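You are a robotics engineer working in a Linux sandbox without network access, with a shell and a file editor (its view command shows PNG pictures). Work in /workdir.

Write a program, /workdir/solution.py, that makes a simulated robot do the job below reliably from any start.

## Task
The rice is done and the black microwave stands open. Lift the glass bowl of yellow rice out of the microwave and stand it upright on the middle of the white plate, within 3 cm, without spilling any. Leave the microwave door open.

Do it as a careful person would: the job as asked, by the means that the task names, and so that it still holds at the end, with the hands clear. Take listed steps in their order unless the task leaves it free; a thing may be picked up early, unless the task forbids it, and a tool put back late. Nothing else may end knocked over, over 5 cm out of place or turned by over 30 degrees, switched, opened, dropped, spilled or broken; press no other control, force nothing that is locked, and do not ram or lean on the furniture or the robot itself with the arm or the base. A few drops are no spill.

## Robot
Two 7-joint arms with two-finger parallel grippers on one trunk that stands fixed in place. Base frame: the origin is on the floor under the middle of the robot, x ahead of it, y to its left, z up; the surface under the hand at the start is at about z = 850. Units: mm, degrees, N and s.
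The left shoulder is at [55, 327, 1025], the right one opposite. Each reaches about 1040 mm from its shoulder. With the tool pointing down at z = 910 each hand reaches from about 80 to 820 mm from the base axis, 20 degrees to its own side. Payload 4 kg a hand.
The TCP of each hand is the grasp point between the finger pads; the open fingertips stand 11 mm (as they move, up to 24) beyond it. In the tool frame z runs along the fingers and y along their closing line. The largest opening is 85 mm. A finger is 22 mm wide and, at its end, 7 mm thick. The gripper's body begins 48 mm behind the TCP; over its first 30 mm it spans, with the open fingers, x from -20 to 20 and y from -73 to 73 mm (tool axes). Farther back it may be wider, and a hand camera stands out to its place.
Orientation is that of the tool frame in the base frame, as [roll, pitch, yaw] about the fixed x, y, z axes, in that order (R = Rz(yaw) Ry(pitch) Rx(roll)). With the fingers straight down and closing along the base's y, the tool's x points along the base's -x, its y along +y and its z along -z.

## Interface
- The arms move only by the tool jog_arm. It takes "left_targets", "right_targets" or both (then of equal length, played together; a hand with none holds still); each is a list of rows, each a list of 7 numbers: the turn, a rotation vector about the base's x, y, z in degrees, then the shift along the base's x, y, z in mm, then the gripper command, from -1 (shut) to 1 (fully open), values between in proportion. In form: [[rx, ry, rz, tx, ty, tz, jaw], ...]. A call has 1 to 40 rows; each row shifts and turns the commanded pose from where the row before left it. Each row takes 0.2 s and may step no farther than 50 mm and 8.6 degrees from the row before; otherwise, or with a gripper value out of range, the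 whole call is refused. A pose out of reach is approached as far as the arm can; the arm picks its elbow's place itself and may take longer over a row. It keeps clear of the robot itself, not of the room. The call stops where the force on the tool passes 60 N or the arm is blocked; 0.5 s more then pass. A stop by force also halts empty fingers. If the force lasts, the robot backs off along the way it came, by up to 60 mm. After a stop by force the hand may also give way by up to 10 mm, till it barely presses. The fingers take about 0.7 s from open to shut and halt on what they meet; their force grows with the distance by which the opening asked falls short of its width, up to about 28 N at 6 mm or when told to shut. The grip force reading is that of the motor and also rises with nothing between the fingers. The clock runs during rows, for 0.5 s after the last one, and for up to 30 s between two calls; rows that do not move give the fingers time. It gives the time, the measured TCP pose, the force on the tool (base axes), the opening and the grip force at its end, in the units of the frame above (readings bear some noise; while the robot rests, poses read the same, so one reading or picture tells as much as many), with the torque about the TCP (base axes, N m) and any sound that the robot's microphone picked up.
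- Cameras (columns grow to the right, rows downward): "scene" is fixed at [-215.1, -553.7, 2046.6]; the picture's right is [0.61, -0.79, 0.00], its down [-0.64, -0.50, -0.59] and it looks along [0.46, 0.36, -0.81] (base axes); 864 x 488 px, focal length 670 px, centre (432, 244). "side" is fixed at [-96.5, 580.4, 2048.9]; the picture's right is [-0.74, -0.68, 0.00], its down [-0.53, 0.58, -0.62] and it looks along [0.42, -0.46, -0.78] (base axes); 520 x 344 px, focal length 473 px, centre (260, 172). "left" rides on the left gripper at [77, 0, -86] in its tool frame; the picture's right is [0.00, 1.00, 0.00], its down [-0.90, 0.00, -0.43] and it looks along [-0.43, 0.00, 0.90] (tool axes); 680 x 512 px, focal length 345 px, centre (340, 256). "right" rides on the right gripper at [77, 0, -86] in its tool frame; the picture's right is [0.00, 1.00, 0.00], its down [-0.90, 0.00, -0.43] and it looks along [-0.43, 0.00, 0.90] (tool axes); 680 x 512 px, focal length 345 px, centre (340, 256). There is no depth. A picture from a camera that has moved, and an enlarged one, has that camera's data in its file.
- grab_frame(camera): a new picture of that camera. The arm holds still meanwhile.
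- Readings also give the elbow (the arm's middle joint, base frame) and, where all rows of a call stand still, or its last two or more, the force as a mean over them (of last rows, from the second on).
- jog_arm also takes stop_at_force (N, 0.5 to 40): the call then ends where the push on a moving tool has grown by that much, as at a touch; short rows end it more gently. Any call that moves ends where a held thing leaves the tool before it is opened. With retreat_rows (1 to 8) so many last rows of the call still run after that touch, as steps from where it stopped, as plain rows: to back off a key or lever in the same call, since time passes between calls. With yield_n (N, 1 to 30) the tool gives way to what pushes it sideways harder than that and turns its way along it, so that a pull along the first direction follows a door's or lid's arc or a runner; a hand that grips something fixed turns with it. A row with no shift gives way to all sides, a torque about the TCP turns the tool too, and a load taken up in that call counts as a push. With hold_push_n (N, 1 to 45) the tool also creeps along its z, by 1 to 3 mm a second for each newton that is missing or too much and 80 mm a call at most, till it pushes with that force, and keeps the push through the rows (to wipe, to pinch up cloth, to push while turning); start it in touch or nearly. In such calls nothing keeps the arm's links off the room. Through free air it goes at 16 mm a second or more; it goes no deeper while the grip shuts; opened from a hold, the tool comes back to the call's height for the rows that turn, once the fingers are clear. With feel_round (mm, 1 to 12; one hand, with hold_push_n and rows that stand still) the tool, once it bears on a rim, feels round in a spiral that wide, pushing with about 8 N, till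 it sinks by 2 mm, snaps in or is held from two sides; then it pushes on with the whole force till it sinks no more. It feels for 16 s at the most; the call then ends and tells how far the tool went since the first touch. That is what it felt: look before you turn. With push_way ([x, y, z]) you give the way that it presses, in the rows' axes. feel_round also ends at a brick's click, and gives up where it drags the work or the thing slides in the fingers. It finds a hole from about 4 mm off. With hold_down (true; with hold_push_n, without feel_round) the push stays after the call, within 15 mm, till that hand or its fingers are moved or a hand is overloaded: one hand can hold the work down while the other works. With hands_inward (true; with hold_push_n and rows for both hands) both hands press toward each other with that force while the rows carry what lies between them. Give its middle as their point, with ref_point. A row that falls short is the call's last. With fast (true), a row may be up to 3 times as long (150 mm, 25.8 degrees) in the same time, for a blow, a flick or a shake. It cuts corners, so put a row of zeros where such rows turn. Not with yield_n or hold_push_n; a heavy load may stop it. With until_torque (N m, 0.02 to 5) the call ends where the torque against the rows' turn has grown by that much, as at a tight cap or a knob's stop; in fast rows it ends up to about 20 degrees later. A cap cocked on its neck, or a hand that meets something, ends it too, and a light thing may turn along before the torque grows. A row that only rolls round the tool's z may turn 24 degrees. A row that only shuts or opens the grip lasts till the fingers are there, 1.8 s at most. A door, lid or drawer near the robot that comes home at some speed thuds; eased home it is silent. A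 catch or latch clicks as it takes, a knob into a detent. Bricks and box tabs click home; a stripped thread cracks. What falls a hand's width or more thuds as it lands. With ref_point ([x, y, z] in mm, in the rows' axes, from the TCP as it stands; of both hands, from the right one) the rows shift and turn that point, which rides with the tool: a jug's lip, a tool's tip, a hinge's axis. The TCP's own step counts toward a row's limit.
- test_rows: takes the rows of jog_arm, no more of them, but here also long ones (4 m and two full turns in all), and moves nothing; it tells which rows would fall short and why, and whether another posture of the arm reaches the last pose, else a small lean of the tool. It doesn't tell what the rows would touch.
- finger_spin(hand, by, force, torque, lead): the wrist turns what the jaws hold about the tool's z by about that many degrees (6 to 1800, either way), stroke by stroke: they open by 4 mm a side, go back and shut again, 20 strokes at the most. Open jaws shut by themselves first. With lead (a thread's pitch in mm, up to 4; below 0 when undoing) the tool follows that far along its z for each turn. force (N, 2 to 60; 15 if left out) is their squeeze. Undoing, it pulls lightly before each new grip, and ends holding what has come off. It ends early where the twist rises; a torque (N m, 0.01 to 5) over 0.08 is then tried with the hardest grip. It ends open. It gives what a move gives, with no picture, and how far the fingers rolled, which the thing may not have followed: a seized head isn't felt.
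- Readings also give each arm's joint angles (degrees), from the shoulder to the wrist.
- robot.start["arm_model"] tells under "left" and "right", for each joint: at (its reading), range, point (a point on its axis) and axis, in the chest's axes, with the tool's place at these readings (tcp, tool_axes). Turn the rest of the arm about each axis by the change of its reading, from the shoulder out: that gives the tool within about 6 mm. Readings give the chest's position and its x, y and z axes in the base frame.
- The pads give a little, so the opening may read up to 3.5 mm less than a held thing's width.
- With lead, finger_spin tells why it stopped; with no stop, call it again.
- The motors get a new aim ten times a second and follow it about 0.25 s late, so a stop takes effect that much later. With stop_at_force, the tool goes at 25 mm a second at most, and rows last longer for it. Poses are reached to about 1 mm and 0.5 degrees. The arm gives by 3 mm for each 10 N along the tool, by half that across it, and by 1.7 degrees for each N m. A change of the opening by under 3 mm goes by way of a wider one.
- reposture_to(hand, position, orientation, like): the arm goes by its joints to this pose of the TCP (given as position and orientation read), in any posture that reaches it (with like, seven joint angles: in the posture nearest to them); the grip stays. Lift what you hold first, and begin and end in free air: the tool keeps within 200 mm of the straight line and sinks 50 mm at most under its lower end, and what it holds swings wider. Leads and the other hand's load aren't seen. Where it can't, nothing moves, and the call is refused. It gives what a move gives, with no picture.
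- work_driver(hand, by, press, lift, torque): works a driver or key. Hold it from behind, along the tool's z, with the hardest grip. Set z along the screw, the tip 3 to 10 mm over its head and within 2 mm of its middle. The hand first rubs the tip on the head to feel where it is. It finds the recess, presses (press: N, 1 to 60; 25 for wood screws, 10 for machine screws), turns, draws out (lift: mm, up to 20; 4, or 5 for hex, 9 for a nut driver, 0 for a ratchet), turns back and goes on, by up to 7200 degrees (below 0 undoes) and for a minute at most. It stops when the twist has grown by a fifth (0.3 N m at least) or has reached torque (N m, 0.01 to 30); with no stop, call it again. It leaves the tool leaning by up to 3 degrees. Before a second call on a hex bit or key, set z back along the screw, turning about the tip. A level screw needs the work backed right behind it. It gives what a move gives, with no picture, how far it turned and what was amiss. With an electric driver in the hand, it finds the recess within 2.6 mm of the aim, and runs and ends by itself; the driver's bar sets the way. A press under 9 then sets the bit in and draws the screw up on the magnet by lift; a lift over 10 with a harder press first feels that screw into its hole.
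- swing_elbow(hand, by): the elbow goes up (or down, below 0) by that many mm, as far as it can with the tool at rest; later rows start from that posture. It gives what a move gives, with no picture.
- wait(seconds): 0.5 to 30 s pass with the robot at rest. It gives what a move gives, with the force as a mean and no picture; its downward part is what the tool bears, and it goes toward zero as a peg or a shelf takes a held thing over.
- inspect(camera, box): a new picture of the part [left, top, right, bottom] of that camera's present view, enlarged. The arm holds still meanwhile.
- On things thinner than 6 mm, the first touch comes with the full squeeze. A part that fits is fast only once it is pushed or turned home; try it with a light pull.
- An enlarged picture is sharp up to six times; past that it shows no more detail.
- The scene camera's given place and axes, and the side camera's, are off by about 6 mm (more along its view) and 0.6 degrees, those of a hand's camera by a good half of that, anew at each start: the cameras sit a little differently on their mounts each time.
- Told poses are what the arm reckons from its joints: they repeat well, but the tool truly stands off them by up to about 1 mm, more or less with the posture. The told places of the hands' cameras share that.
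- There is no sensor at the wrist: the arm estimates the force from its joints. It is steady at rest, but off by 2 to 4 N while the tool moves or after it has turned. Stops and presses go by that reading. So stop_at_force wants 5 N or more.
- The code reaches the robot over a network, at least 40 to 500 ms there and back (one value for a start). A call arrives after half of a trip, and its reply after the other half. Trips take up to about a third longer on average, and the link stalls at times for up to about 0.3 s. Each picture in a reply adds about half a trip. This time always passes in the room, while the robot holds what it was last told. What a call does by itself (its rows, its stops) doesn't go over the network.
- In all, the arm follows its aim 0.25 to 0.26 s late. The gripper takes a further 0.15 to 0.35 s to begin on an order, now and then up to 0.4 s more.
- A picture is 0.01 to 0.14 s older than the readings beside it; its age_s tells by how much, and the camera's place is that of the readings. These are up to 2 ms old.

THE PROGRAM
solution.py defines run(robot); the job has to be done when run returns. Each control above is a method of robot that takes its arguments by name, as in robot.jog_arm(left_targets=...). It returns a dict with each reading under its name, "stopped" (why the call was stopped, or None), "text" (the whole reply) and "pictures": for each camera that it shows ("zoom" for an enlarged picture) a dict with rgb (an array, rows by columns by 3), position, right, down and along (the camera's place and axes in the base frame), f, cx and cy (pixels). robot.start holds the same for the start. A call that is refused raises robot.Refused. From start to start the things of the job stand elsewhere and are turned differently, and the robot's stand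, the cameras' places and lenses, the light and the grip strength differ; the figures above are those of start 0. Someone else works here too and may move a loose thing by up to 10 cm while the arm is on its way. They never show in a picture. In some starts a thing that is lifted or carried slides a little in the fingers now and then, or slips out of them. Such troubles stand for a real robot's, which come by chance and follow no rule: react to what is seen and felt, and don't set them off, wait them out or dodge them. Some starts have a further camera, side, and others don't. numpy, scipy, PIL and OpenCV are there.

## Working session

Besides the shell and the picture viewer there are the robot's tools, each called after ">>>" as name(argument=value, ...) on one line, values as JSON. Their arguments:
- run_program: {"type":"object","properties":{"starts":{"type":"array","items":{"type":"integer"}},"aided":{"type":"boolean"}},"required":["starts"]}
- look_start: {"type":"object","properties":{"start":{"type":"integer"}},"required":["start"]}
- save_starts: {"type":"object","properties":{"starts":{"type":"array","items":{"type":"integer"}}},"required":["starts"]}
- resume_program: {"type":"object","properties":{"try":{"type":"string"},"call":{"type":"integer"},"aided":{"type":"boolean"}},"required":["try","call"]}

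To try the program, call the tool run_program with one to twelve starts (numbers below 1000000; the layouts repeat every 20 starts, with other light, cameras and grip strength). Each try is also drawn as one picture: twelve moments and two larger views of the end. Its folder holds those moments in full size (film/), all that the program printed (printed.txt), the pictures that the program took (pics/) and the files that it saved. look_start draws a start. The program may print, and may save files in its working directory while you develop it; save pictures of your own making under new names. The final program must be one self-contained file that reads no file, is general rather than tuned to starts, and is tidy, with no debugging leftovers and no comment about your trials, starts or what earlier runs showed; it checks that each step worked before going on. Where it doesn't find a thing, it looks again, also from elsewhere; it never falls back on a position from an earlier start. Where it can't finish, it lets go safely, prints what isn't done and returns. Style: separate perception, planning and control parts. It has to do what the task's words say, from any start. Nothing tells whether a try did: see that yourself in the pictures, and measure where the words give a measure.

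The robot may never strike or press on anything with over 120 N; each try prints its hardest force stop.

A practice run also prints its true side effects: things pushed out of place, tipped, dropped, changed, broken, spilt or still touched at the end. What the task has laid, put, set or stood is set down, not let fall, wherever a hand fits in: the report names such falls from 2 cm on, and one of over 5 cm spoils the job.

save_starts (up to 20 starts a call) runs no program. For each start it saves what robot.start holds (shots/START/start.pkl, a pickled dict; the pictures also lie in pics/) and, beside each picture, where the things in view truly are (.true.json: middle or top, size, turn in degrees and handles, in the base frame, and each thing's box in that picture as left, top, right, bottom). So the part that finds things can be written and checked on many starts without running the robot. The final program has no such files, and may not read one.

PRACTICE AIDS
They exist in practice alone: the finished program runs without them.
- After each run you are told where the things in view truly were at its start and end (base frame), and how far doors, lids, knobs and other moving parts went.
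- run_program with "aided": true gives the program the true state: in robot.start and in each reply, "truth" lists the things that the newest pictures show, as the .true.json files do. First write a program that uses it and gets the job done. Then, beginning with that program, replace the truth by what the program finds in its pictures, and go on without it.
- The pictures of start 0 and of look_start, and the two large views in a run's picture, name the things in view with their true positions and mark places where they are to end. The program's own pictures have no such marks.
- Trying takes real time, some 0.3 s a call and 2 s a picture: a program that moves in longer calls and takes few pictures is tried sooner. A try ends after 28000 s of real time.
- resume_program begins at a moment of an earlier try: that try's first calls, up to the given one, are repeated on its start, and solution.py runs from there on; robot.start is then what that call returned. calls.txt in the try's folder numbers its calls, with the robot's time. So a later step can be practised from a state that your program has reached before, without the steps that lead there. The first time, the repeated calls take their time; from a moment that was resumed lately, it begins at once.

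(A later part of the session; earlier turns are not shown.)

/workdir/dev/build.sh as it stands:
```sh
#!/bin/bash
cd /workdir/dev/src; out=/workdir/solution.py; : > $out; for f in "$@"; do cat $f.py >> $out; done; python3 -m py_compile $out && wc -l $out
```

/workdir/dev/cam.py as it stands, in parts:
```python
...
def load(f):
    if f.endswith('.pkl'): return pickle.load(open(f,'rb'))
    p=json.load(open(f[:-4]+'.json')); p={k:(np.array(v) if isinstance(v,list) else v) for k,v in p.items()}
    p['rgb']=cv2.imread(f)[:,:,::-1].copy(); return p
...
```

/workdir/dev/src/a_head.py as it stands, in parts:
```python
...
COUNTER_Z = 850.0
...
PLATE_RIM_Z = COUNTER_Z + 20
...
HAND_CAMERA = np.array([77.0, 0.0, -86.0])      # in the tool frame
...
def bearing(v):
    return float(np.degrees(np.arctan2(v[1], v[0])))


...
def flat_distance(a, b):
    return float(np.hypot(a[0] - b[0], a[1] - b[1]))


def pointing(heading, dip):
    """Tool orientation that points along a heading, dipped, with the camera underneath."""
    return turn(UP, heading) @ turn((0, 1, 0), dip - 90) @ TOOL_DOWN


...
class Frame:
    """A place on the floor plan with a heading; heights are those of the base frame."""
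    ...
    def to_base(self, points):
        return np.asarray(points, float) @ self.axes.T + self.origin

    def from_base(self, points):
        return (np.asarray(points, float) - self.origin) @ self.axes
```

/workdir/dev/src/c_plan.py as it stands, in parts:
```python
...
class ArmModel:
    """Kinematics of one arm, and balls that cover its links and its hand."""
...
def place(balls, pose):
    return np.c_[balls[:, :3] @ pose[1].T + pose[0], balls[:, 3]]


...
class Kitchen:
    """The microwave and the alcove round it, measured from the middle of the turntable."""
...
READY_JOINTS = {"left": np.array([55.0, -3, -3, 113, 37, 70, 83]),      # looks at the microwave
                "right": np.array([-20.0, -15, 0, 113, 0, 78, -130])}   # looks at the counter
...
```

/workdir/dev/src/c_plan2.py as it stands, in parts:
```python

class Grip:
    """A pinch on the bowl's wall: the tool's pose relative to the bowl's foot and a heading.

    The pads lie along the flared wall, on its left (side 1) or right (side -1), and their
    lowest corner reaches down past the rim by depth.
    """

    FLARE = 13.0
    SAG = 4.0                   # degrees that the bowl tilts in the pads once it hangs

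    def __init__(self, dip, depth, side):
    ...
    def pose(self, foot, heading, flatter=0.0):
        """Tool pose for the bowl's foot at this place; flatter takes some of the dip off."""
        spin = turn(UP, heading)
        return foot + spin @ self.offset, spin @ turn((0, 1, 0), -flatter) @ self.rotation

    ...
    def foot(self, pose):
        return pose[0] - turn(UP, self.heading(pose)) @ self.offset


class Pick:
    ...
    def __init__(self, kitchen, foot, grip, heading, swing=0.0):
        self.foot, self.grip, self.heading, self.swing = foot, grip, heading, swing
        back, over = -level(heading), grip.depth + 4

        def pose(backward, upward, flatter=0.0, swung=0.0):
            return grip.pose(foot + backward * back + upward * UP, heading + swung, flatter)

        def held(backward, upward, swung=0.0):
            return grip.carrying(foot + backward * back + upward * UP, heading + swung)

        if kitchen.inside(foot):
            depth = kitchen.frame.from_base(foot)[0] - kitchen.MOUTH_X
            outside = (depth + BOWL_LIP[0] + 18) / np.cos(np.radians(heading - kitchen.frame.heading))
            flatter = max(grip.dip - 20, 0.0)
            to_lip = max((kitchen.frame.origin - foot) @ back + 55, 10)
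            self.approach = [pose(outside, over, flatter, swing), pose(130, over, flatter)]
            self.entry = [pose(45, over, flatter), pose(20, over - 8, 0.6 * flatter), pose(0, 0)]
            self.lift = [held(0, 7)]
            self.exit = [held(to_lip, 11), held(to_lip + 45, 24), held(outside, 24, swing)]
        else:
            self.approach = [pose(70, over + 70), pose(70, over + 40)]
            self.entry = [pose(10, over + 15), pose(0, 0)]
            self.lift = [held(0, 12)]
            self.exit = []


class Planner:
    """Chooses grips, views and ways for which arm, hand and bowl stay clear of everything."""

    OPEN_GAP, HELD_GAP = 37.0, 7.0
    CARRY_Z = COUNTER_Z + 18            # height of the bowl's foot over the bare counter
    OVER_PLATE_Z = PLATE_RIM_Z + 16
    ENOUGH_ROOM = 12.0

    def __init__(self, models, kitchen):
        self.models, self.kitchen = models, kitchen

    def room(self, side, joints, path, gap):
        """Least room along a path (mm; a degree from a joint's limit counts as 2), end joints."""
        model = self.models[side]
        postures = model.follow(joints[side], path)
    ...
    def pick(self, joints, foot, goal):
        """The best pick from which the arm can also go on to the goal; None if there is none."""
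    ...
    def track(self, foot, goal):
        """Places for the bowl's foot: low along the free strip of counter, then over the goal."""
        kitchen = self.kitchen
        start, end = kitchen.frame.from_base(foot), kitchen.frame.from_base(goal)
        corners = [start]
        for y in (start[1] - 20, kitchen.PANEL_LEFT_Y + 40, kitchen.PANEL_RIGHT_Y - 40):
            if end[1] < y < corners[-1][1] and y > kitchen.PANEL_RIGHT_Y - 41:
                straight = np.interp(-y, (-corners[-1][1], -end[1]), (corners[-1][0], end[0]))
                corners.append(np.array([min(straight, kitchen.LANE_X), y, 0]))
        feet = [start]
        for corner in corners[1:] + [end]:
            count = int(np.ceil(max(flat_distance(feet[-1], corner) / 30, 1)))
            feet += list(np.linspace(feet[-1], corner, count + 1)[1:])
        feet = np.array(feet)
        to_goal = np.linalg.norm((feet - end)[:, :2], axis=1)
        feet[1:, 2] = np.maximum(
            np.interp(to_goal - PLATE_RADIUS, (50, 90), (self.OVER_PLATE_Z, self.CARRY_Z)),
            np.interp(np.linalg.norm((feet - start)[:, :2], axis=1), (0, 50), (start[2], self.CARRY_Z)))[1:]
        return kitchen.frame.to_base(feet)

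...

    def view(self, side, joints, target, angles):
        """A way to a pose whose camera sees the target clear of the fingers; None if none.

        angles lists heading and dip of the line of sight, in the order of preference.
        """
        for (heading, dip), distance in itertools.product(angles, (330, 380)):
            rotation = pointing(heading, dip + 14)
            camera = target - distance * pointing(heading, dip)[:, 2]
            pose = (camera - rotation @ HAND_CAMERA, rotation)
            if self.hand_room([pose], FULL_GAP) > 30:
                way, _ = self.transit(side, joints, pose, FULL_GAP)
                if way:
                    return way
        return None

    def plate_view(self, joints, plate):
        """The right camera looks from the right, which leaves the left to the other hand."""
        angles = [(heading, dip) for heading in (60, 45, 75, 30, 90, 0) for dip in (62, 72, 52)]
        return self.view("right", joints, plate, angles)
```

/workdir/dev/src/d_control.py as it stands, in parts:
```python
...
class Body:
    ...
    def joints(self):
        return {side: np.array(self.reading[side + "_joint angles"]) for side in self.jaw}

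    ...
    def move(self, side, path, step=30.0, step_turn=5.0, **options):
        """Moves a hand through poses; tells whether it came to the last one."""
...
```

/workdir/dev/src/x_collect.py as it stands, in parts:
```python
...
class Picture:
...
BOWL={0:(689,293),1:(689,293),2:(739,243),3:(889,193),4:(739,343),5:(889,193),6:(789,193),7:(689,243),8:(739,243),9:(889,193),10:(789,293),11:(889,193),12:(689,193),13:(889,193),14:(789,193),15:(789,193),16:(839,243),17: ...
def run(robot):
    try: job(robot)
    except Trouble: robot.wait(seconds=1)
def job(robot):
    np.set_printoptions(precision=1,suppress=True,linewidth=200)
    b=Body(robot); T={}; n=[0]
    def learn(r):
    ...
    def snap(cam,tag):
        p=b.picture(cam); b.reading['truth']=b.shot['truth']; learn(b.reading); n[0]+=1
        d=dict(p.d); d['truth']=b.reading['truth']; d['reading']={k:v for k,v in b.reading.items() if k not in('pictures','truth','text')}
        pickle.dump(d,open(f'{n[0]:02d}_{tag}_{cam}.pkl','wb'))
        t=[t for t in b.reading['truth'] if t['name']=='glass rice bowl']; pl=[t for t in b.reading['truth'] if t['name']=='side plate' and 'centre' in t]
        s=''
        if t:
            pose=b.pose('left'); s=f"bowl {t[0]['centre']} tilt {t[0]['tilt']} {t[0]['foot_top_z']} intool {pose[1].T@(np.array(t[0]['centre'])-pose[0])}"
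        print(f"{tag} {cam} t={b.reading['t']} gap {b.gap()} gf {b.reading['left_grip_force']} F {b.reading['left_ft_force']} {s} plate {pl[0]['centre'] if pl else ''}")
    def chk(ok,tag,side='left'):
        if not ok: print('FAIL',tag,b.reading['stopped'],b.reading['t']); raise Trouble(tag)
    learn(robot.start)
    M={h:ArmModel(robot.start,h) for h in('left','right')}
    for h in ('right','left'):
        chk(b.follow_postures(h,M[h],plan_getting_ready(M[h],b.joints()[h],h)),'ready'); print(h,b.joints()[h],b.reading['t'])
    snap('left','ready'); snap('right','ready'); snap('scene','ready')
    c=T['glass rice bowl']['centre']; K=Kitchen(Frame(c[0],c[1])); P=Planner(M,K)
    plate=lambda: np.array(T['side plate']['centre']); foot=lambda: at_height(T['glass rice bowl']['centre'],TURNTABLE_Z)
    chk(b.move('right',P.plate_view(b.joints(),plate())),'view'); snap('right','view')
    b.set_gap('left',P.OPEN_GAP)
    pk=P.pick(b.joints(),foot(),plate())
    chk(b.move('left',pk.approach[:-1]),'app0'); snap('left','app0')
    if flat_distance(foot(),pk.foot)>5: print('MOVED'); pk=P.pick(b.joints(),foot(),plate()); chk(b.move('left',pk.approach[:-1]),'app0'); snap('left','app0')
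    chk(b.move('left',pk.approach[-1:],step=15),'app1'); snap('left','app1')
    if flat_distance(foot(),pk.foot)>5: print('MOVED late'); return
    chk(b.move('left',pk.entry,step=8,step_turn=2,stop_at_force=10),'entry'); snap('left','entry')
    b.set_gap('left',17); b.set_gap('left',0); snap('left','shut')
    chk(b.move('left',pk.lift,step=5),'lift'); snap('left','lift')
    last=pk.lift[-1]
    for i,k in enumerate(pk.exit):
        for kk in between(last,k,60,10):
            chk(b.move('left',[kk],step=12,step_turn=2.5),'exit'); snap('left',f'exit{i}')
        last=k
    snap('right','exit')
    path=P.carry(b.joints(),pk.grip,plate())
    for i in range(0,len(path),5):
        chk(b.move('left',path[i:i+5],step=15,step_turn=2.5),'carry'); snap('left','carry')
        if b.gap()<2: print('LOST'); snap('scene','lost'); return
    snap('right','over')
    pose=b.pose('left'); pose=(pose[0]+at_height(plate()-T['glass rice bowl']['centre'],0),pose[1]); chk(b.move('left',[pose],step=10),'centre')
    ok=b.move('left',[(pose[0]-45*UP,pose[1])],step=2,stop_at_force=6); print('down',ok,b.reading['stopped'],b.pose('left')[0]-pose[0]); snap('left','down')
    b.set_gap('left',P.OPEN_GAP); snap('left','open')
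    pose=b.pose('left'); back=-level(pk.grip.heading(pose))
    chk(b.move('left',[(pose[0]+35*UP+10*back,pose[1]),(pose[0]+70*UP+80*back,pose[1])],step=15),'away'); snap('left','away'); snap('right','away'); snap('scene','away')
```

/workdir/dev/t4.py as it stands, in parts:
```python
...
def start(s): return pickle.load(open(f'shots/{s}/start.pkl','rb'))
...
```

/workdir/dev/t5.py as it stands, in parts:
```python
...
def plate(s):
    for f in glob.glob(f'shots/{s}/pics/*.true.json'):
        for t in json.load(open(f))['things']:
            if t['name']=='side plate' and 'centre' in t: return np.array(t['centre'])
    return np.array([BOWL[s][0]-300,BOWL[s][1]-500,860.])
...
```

View /workdir/dev/m1.png

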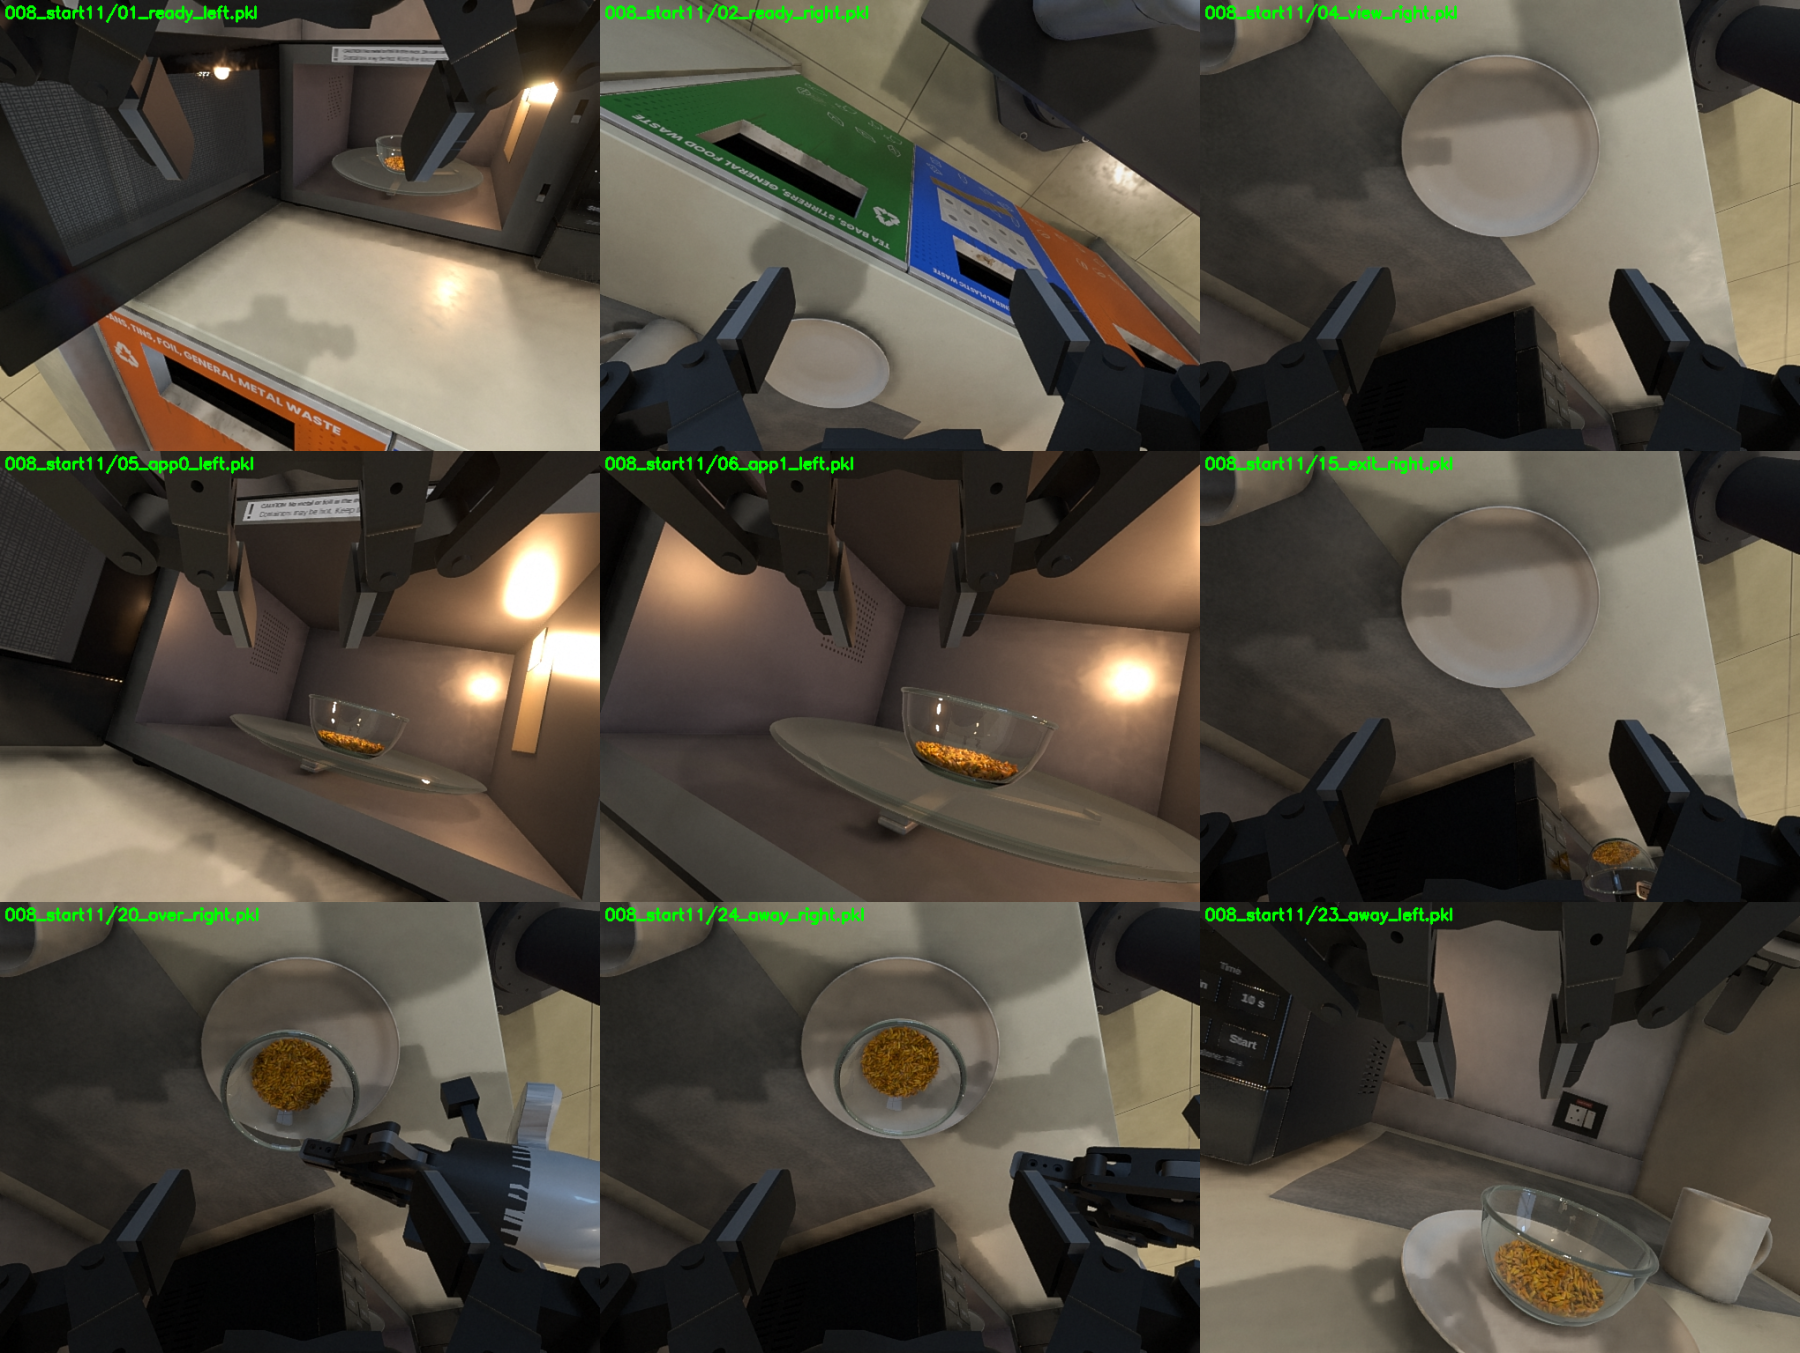

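```bash
cd /workdir; python3 - <<'E'
s=open('dev/src/c_plan2.py').read()
a=s.index("            depth = kitchen.frame.from_base(foot)[0]"); b=s.index("        else:\n            self.approach = [pose(70")
s=s[:a]+'''            inward = np.cos(np.radians(heading - kitchen.frame.heading))
            to_mouth = (kitchen.frame.from_base(foot)[0] - kitchen.MOUTH_X) / inward
            to_lip = max((kitchen.frame.origin - foot) @ back + 55, 10)
            flatter = max(grip.dip - 20, 0.0)
            self.approach = [pose(to_mouth + 80 / inward, over, flatter, swing), pose(130, over, flatter)]
            self.entry = [pose(45, over, flatter), pose(20, over - 8, 0.6 * flatter), pose(0, 0)]
            self.lift = [held(0, 7)]
            self.exit = [held(to_lip, 12), held(to_lip + 45, 26),
                         held(to_mouth + 28 / inward, 26, 0.6 * swing),
                         held(to_mouth + 90 / inward, CARRY_Z - foot[2], swing)]
'''+s[b:]
s=s.replace("""    CARRY_Z = COUNTER_Z + 18            # height of the bowl's foot over the bare counter
    OVER_PLATE_Z = PLATE_RIM_Z + 16
""","").replace("self.CARRY_Z","CARRY_Z").replace("self.OVER_PLATE_Z","OVER_PLATE_Z")
s=s.replace("""

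class Grip:""","""

CARRY_Z = COUNTER_Z + 17                # heights at which the bowl's foot is carried
OVER_PLATE_Z = PLATE_RIM_Z + 16


class Grip:""",1)
s=s.replace("def view(self, side, joints, target, angles):","def view(self, side, joints, target, angles, distances=(330, 380)):").replace("itertools.product(angles, (330, 380))","itertools.product(angles, distances)")
s+='''
    def counter_view(self, side, joints, target):
        """A wide look at the counter round a place."""
        angles = [(heading, dip) for dip in (60, 70, 50) for heading in (10, -10, 30, -30, 50)]
        return self.view(side, joints, target, angles, (400, 350))
'''
open('dev/src/c_plan2.py','w').write(s)
E
python3 dev/t5.py | grep -v view | cut -c1-100
cat > dev/t6.py <<'E'
from t5 import *
np.set_printoptions(precision=0,suppress=True,linewidth=200)
for tcp,h,d in [((400,200,1060),20,40),((390,190,1060),25,38),((400,180,1070),20,38),((380,170,1080),15,40)]:
  out=[]
  for s in (0,4,7,12,14,11):
    st=pickle.load(open(f'shots/{s}/start.pkl','rb'))
    K=Kitchen(Frame(*BOWL[s])); A={h:ArmModel(st,h) for h in('left','right')}; P=Planner(A,K)
    r,J=P.room('left',dict(READY_JOINTS),[(np.array(tcp,float),pointing(h,d))],85); out.append(round(r))
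  print(tcp,h,d,out,J['left'],np.array(tcp)+pointing(h,d)@HAND_CAMERA)
for s in range(20):
    st=pickle.load(open(f'shots/{s}/start.pkl','rb'))
    K=Kitchen(Frame(*BOWL[s])); A={h:ArmModel(st,h) for h in('left','right')}; P=Planner(A,K)
    w=P.counter_view('right',dict(READY_JOINTS),K.frame.to_base((-310,-540,860))); r,J=P.room('right',dict(READY_JOINTS),w,85)
    w2=P.plate_view(J,plate(s)); print(s,round(r),w[-1][0],round(bearing(w[-1][1][:,2])),J['right'],w2 is not None)
E
python3 dev/t6.py
```

```text
0 (689, 293) [ 322. -385.  860.] 1.2s h25.0 sw15 dip28.5 side1 rooms 7 10 16 hend -37 [ 65.  33.  -3
1 (689, 293) [ 297. -319.  860.] 1.0s h25.0 sw15 dip28.5 side1 rooms 7 10 14 hend -37 [ 65.  33.  -3
2 (739, 243) [ 370. -350.  860.] 0.8s h20.0 sw15 dip28.5 side1 rooms 10 10 21 hend -33 [ 62.  34.   
3 (889, 193) [ 522. -315.  860.] 0.7s h20.0 sw0 dip28.5 side1 rooms 10 10 38 hend -22 [ 49.  38.  10
4 (739, 343) [ 375. -341.  860.] 1.1s h25.0 sw15 dip28.5 side1 rooms 9 10 13 hend -32 [ 57.  32.   4
5 (889, 193) [ 507. -201.  860.] 0.7s h20.0 sw0 dip28.5 side1 rooms 10 10 38 hend -17 [ 49.  38.  10
6 (789, 193) [ 426. -241.  860.] 0.7s h20.0 sw0 dip28.5 side1 rooms 10 10 18 hend -25 [ 55.  34.   2
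7 (689, 243) [ 467. -177.  861.] 0.8s h20.0 sw15 dip28.5 side1 rooms 8 10 16 hend -18 [ 66.  33.  -4
8 (739, 243) [ 386. -331.  860.] 0.7s h20.0 sw15 dip28.5 side1 rooms 10 10 21 hend -31 [ 62.  34.   
9 (889, 193) [ 575. -307.  860.] 0.7s h20.0 sw0 dip28.5 side1 rooms 10 10 38 hend -18 [ 49.  38.  10
10 (789, 293) [ 543. -299.  861.] 0.9s h20.0 sw15 dip28.5 side1 rooms 10 10 13 hend -20 [ 55.  33.  
11 (889, 193) [ 614. -354.  860.] 0.7s h20.0 sw0 dip28.5 side1 rooms 10 10 38 hend -18 [ 49.  38.  1
12 (689, 193) [ 410. -298.  860.] 0.8s h20.0 sw0 dip28.5 side1 rooms 10 8 12 hend -28 [ 65.  32.  -7
13 (889, 193) [ 668. -304.  861.] 0.8s h20.0 sw0 dip28.5 side1 rooms 10 10 38 hend -13 [ 49.  38.  1
14 (789, 193) [ 492. -297.  860.] 0.8s h20.0 sw0 dip28.5 side1 rooms 10 10 18 hend -23 [ 55.  34.   
15 (789, 193) [ 489. -307.  860.] 0.7s h20.0 sw0 dip28.5 side1 rooms 10 10 18 hend -23 [ 56.  34.   
16 (839, 243) [ 497. -337.  860.] 0.7s h20.0 sw0 dip28.5 side1 rooms 10 10 13 hend -24 [ 46.  33.   
17 (789, 293) [ 420. -363.  860.] 0.8s h20.0 sw15 dip28.5 side1 rooms 10 10 13 hend -30 [ 55.  33.  
18 (789, 243) [ 489. -257.  860.] 0.8s h20.0 sw0 dip28.5 side1 rooms 10 10 16 hend -21 [ 50.  32.   
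19 (689, 293) [ 318. -284.  860.] 1.0s h25.0 sw15 dip28.5 side1 rooms 7 10 16 hend -34 [ 65.  33.  -
(400, 200, 1060) 20 40 [28, 28, 29, 23, 28, 28] [ 55.  -1.  -5. 128.  60.  61.  65.] [ 292.  161. 1056.]
(390, 190, 1060) 25 38 [33, 33, 33, 25, 33, 33] [ 58.   3.  -8. 125.  58.  68.  58.] [ 286.  141. 1052.]
(400, 180, 1070) 20 38 [34, 34, 34, 24, 34, 34] [ 57.   1.  -7. 125.  60.  65.  63.] [ 292.  141. 1062.]
(380, 170, 1080) 15 40 [33, 33, 33, 22, 33, 33] [ 58.  -4.  -9. 125.  57.  64.  69.] [ 269.  140. 1076.]
0 13 [ 278. -265. 1145.] 10 [ -23.  -26.  -19.  107.  -12.   82. -166.] True
1 13 [ 278. -265. 1145.] 10 [ -23.  -26.  -19.  107.  -12.   82. -166.] True
2 23 [ 328. -315. 1145.] 10 [ -21.  -18.  -13.  104.   -9.   78. -161.] True
3 22 [ 478. -365. 1145.] 10 [ -16.    3.   -8.   87.   -5.   74. -161.] True
4 41 [ 340. -248. 1145.] 30 [ -14.  -15.  -17.  102.  -12.   78. -151.] True
5 22 [ 478. -365. 1145.] 10 [ -16.    3.   -8.   87.   -5.   74. -161.] True
6 34 [ 378. -365. 1145.] 10 [ -21.  -10.   -7.   99.   -8.   76. -155.] True
7 31 [ 278. -315. 1145.] 10 [ -23.  -26.  -10.  108.  -11.   82. -156.] True
8 23 [ 328. -315. 1145.] 10 [ -21.  -18.  -13.  104.   -9.   78. -160.] True
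9 22 [ 478. -365. 1145.] 10 [ -16.    3.   -8.   87.   -5.   74. -161.] True
10 49 [ 390. -298. 1145.] 30 [ -14.   -8.  -10.   97.  -11.   77. -144.] True
11 22 [ 478. -365. 1145.] 10 [ -16.    3.   -8.   87.   -5.   74. -161.] True
12 43 [ 278. -365. 1145.] 10 [ -24.  -24.   -2.  108.   -9.   82. -147.] True
13 22 [ 478. -365. 1145.] 10 [ -16.    3.   -8.   87.   -5.   74. -161.] True
14 34 [ 378. -365. 1145.] 10 [ -21.  -10.   -7.   99.   -8.   76. -155.] True
15 34 [ 378. -365. 1145.] 10 [ -21.  -10.   -7.   99.   -8.   76. -155.] True
16 49 [ 440. -348. 1145.] 30 [ -16.   -0.   -4.   91.  -11.   77. -137.] True
17 49 [ 390. -298. 1145.] 30 [ -14.   -8.  -10.   97.  -11.   77. -144.] True
18 15 [ 378. -315. 1145.] 10 [ -19.  -11.  -14.  100.   -7.   75. -164.] True
19 13 [ 278. -265. 1145.] 10 [ -23.  -26.  -19.  107.  -12.   82. -166.] True
```

```bash
cd /workdir; python3 - <<'E'
s=open('dev/src/c_plan2.py').read()
s=s.replace("for heading in (10, -10, 30, -30, 50)]","for heading in (30, 15, 45, 0, -20)]")
open('dev/src/c_plan2.py','w').write(s)
s=open('dev/src/x_collect.py').read()
s=s.replace("""        print(f"{tag} {cam} t=""","""        if 0: print(f"{tag} {cam} t=""")
s=s.replace("""    c=T['glass rice bowl']['centre']; K=""","""    chk(b.move('left',[(np.array([400.,180,1070]),pointing(20,38))]),'look'); snap('left','look')
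    c=min(BOWL.values(),key=lambda v: flat_distance(v,(T['microwave door']['centre'][0]+376,T['microwave door']['centre'][1]-225))); K=""")
s=s.replace("""    chk(b.move('right',P.plate_view""","""    chk(b.move('right',P.counter_view('right',b.joints(),K.frame.to_base((-310,-540,860)))),'wide'); snap('right','wide')
    chk(b.move('right',P.plate_view""")
a=s.index("    last=pk.lift[-1]"); e=s.index("    snap('right','exit')")
s=s[:a]+"    chk(b.move('left',pk.exit,step=22,step_turn=4),'exit'); snap('left','exit')\n"+s[e:]
s=s.replace("""    if flat_distance(foot(),pk.foot)>5: print('MOVED late'); return
""","""    if flat_distance(foot(),pk.foot)>5:
        print('MOVED late',foot()); chk(b.move('left',pk.approach[-2:-1]),'back'); pk=P.pick(b.joints(),foot(),plate()); chk(b.move('left',pk.approach,step=15),'app1'); snap('left','app1')
""")
s=s.replace("print(h,b.joints()[h],b.reading['t'])","").replace("print('down',ok,b.reading['stopped'],b.pose('left')[0]-pose[0]); ","")
s=s.replace("""    except Trouble: robot.wait(seconds=1)
""","""    except Trouble:
        robot.wait(seconds=1)
        for cam in ('left','right','scene'): robot.grab_frame(camera=cam)
""").replace("step=15,step_turn=2.5),'carry')","step=20,step_turn=3),'carry')")
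open('dev/src/x_collect.py','w').write(s)
E
dev/build.sh a_head c_plan c_plan2 d_control x_collect
```

```text
655 /workdir/solution.py
```

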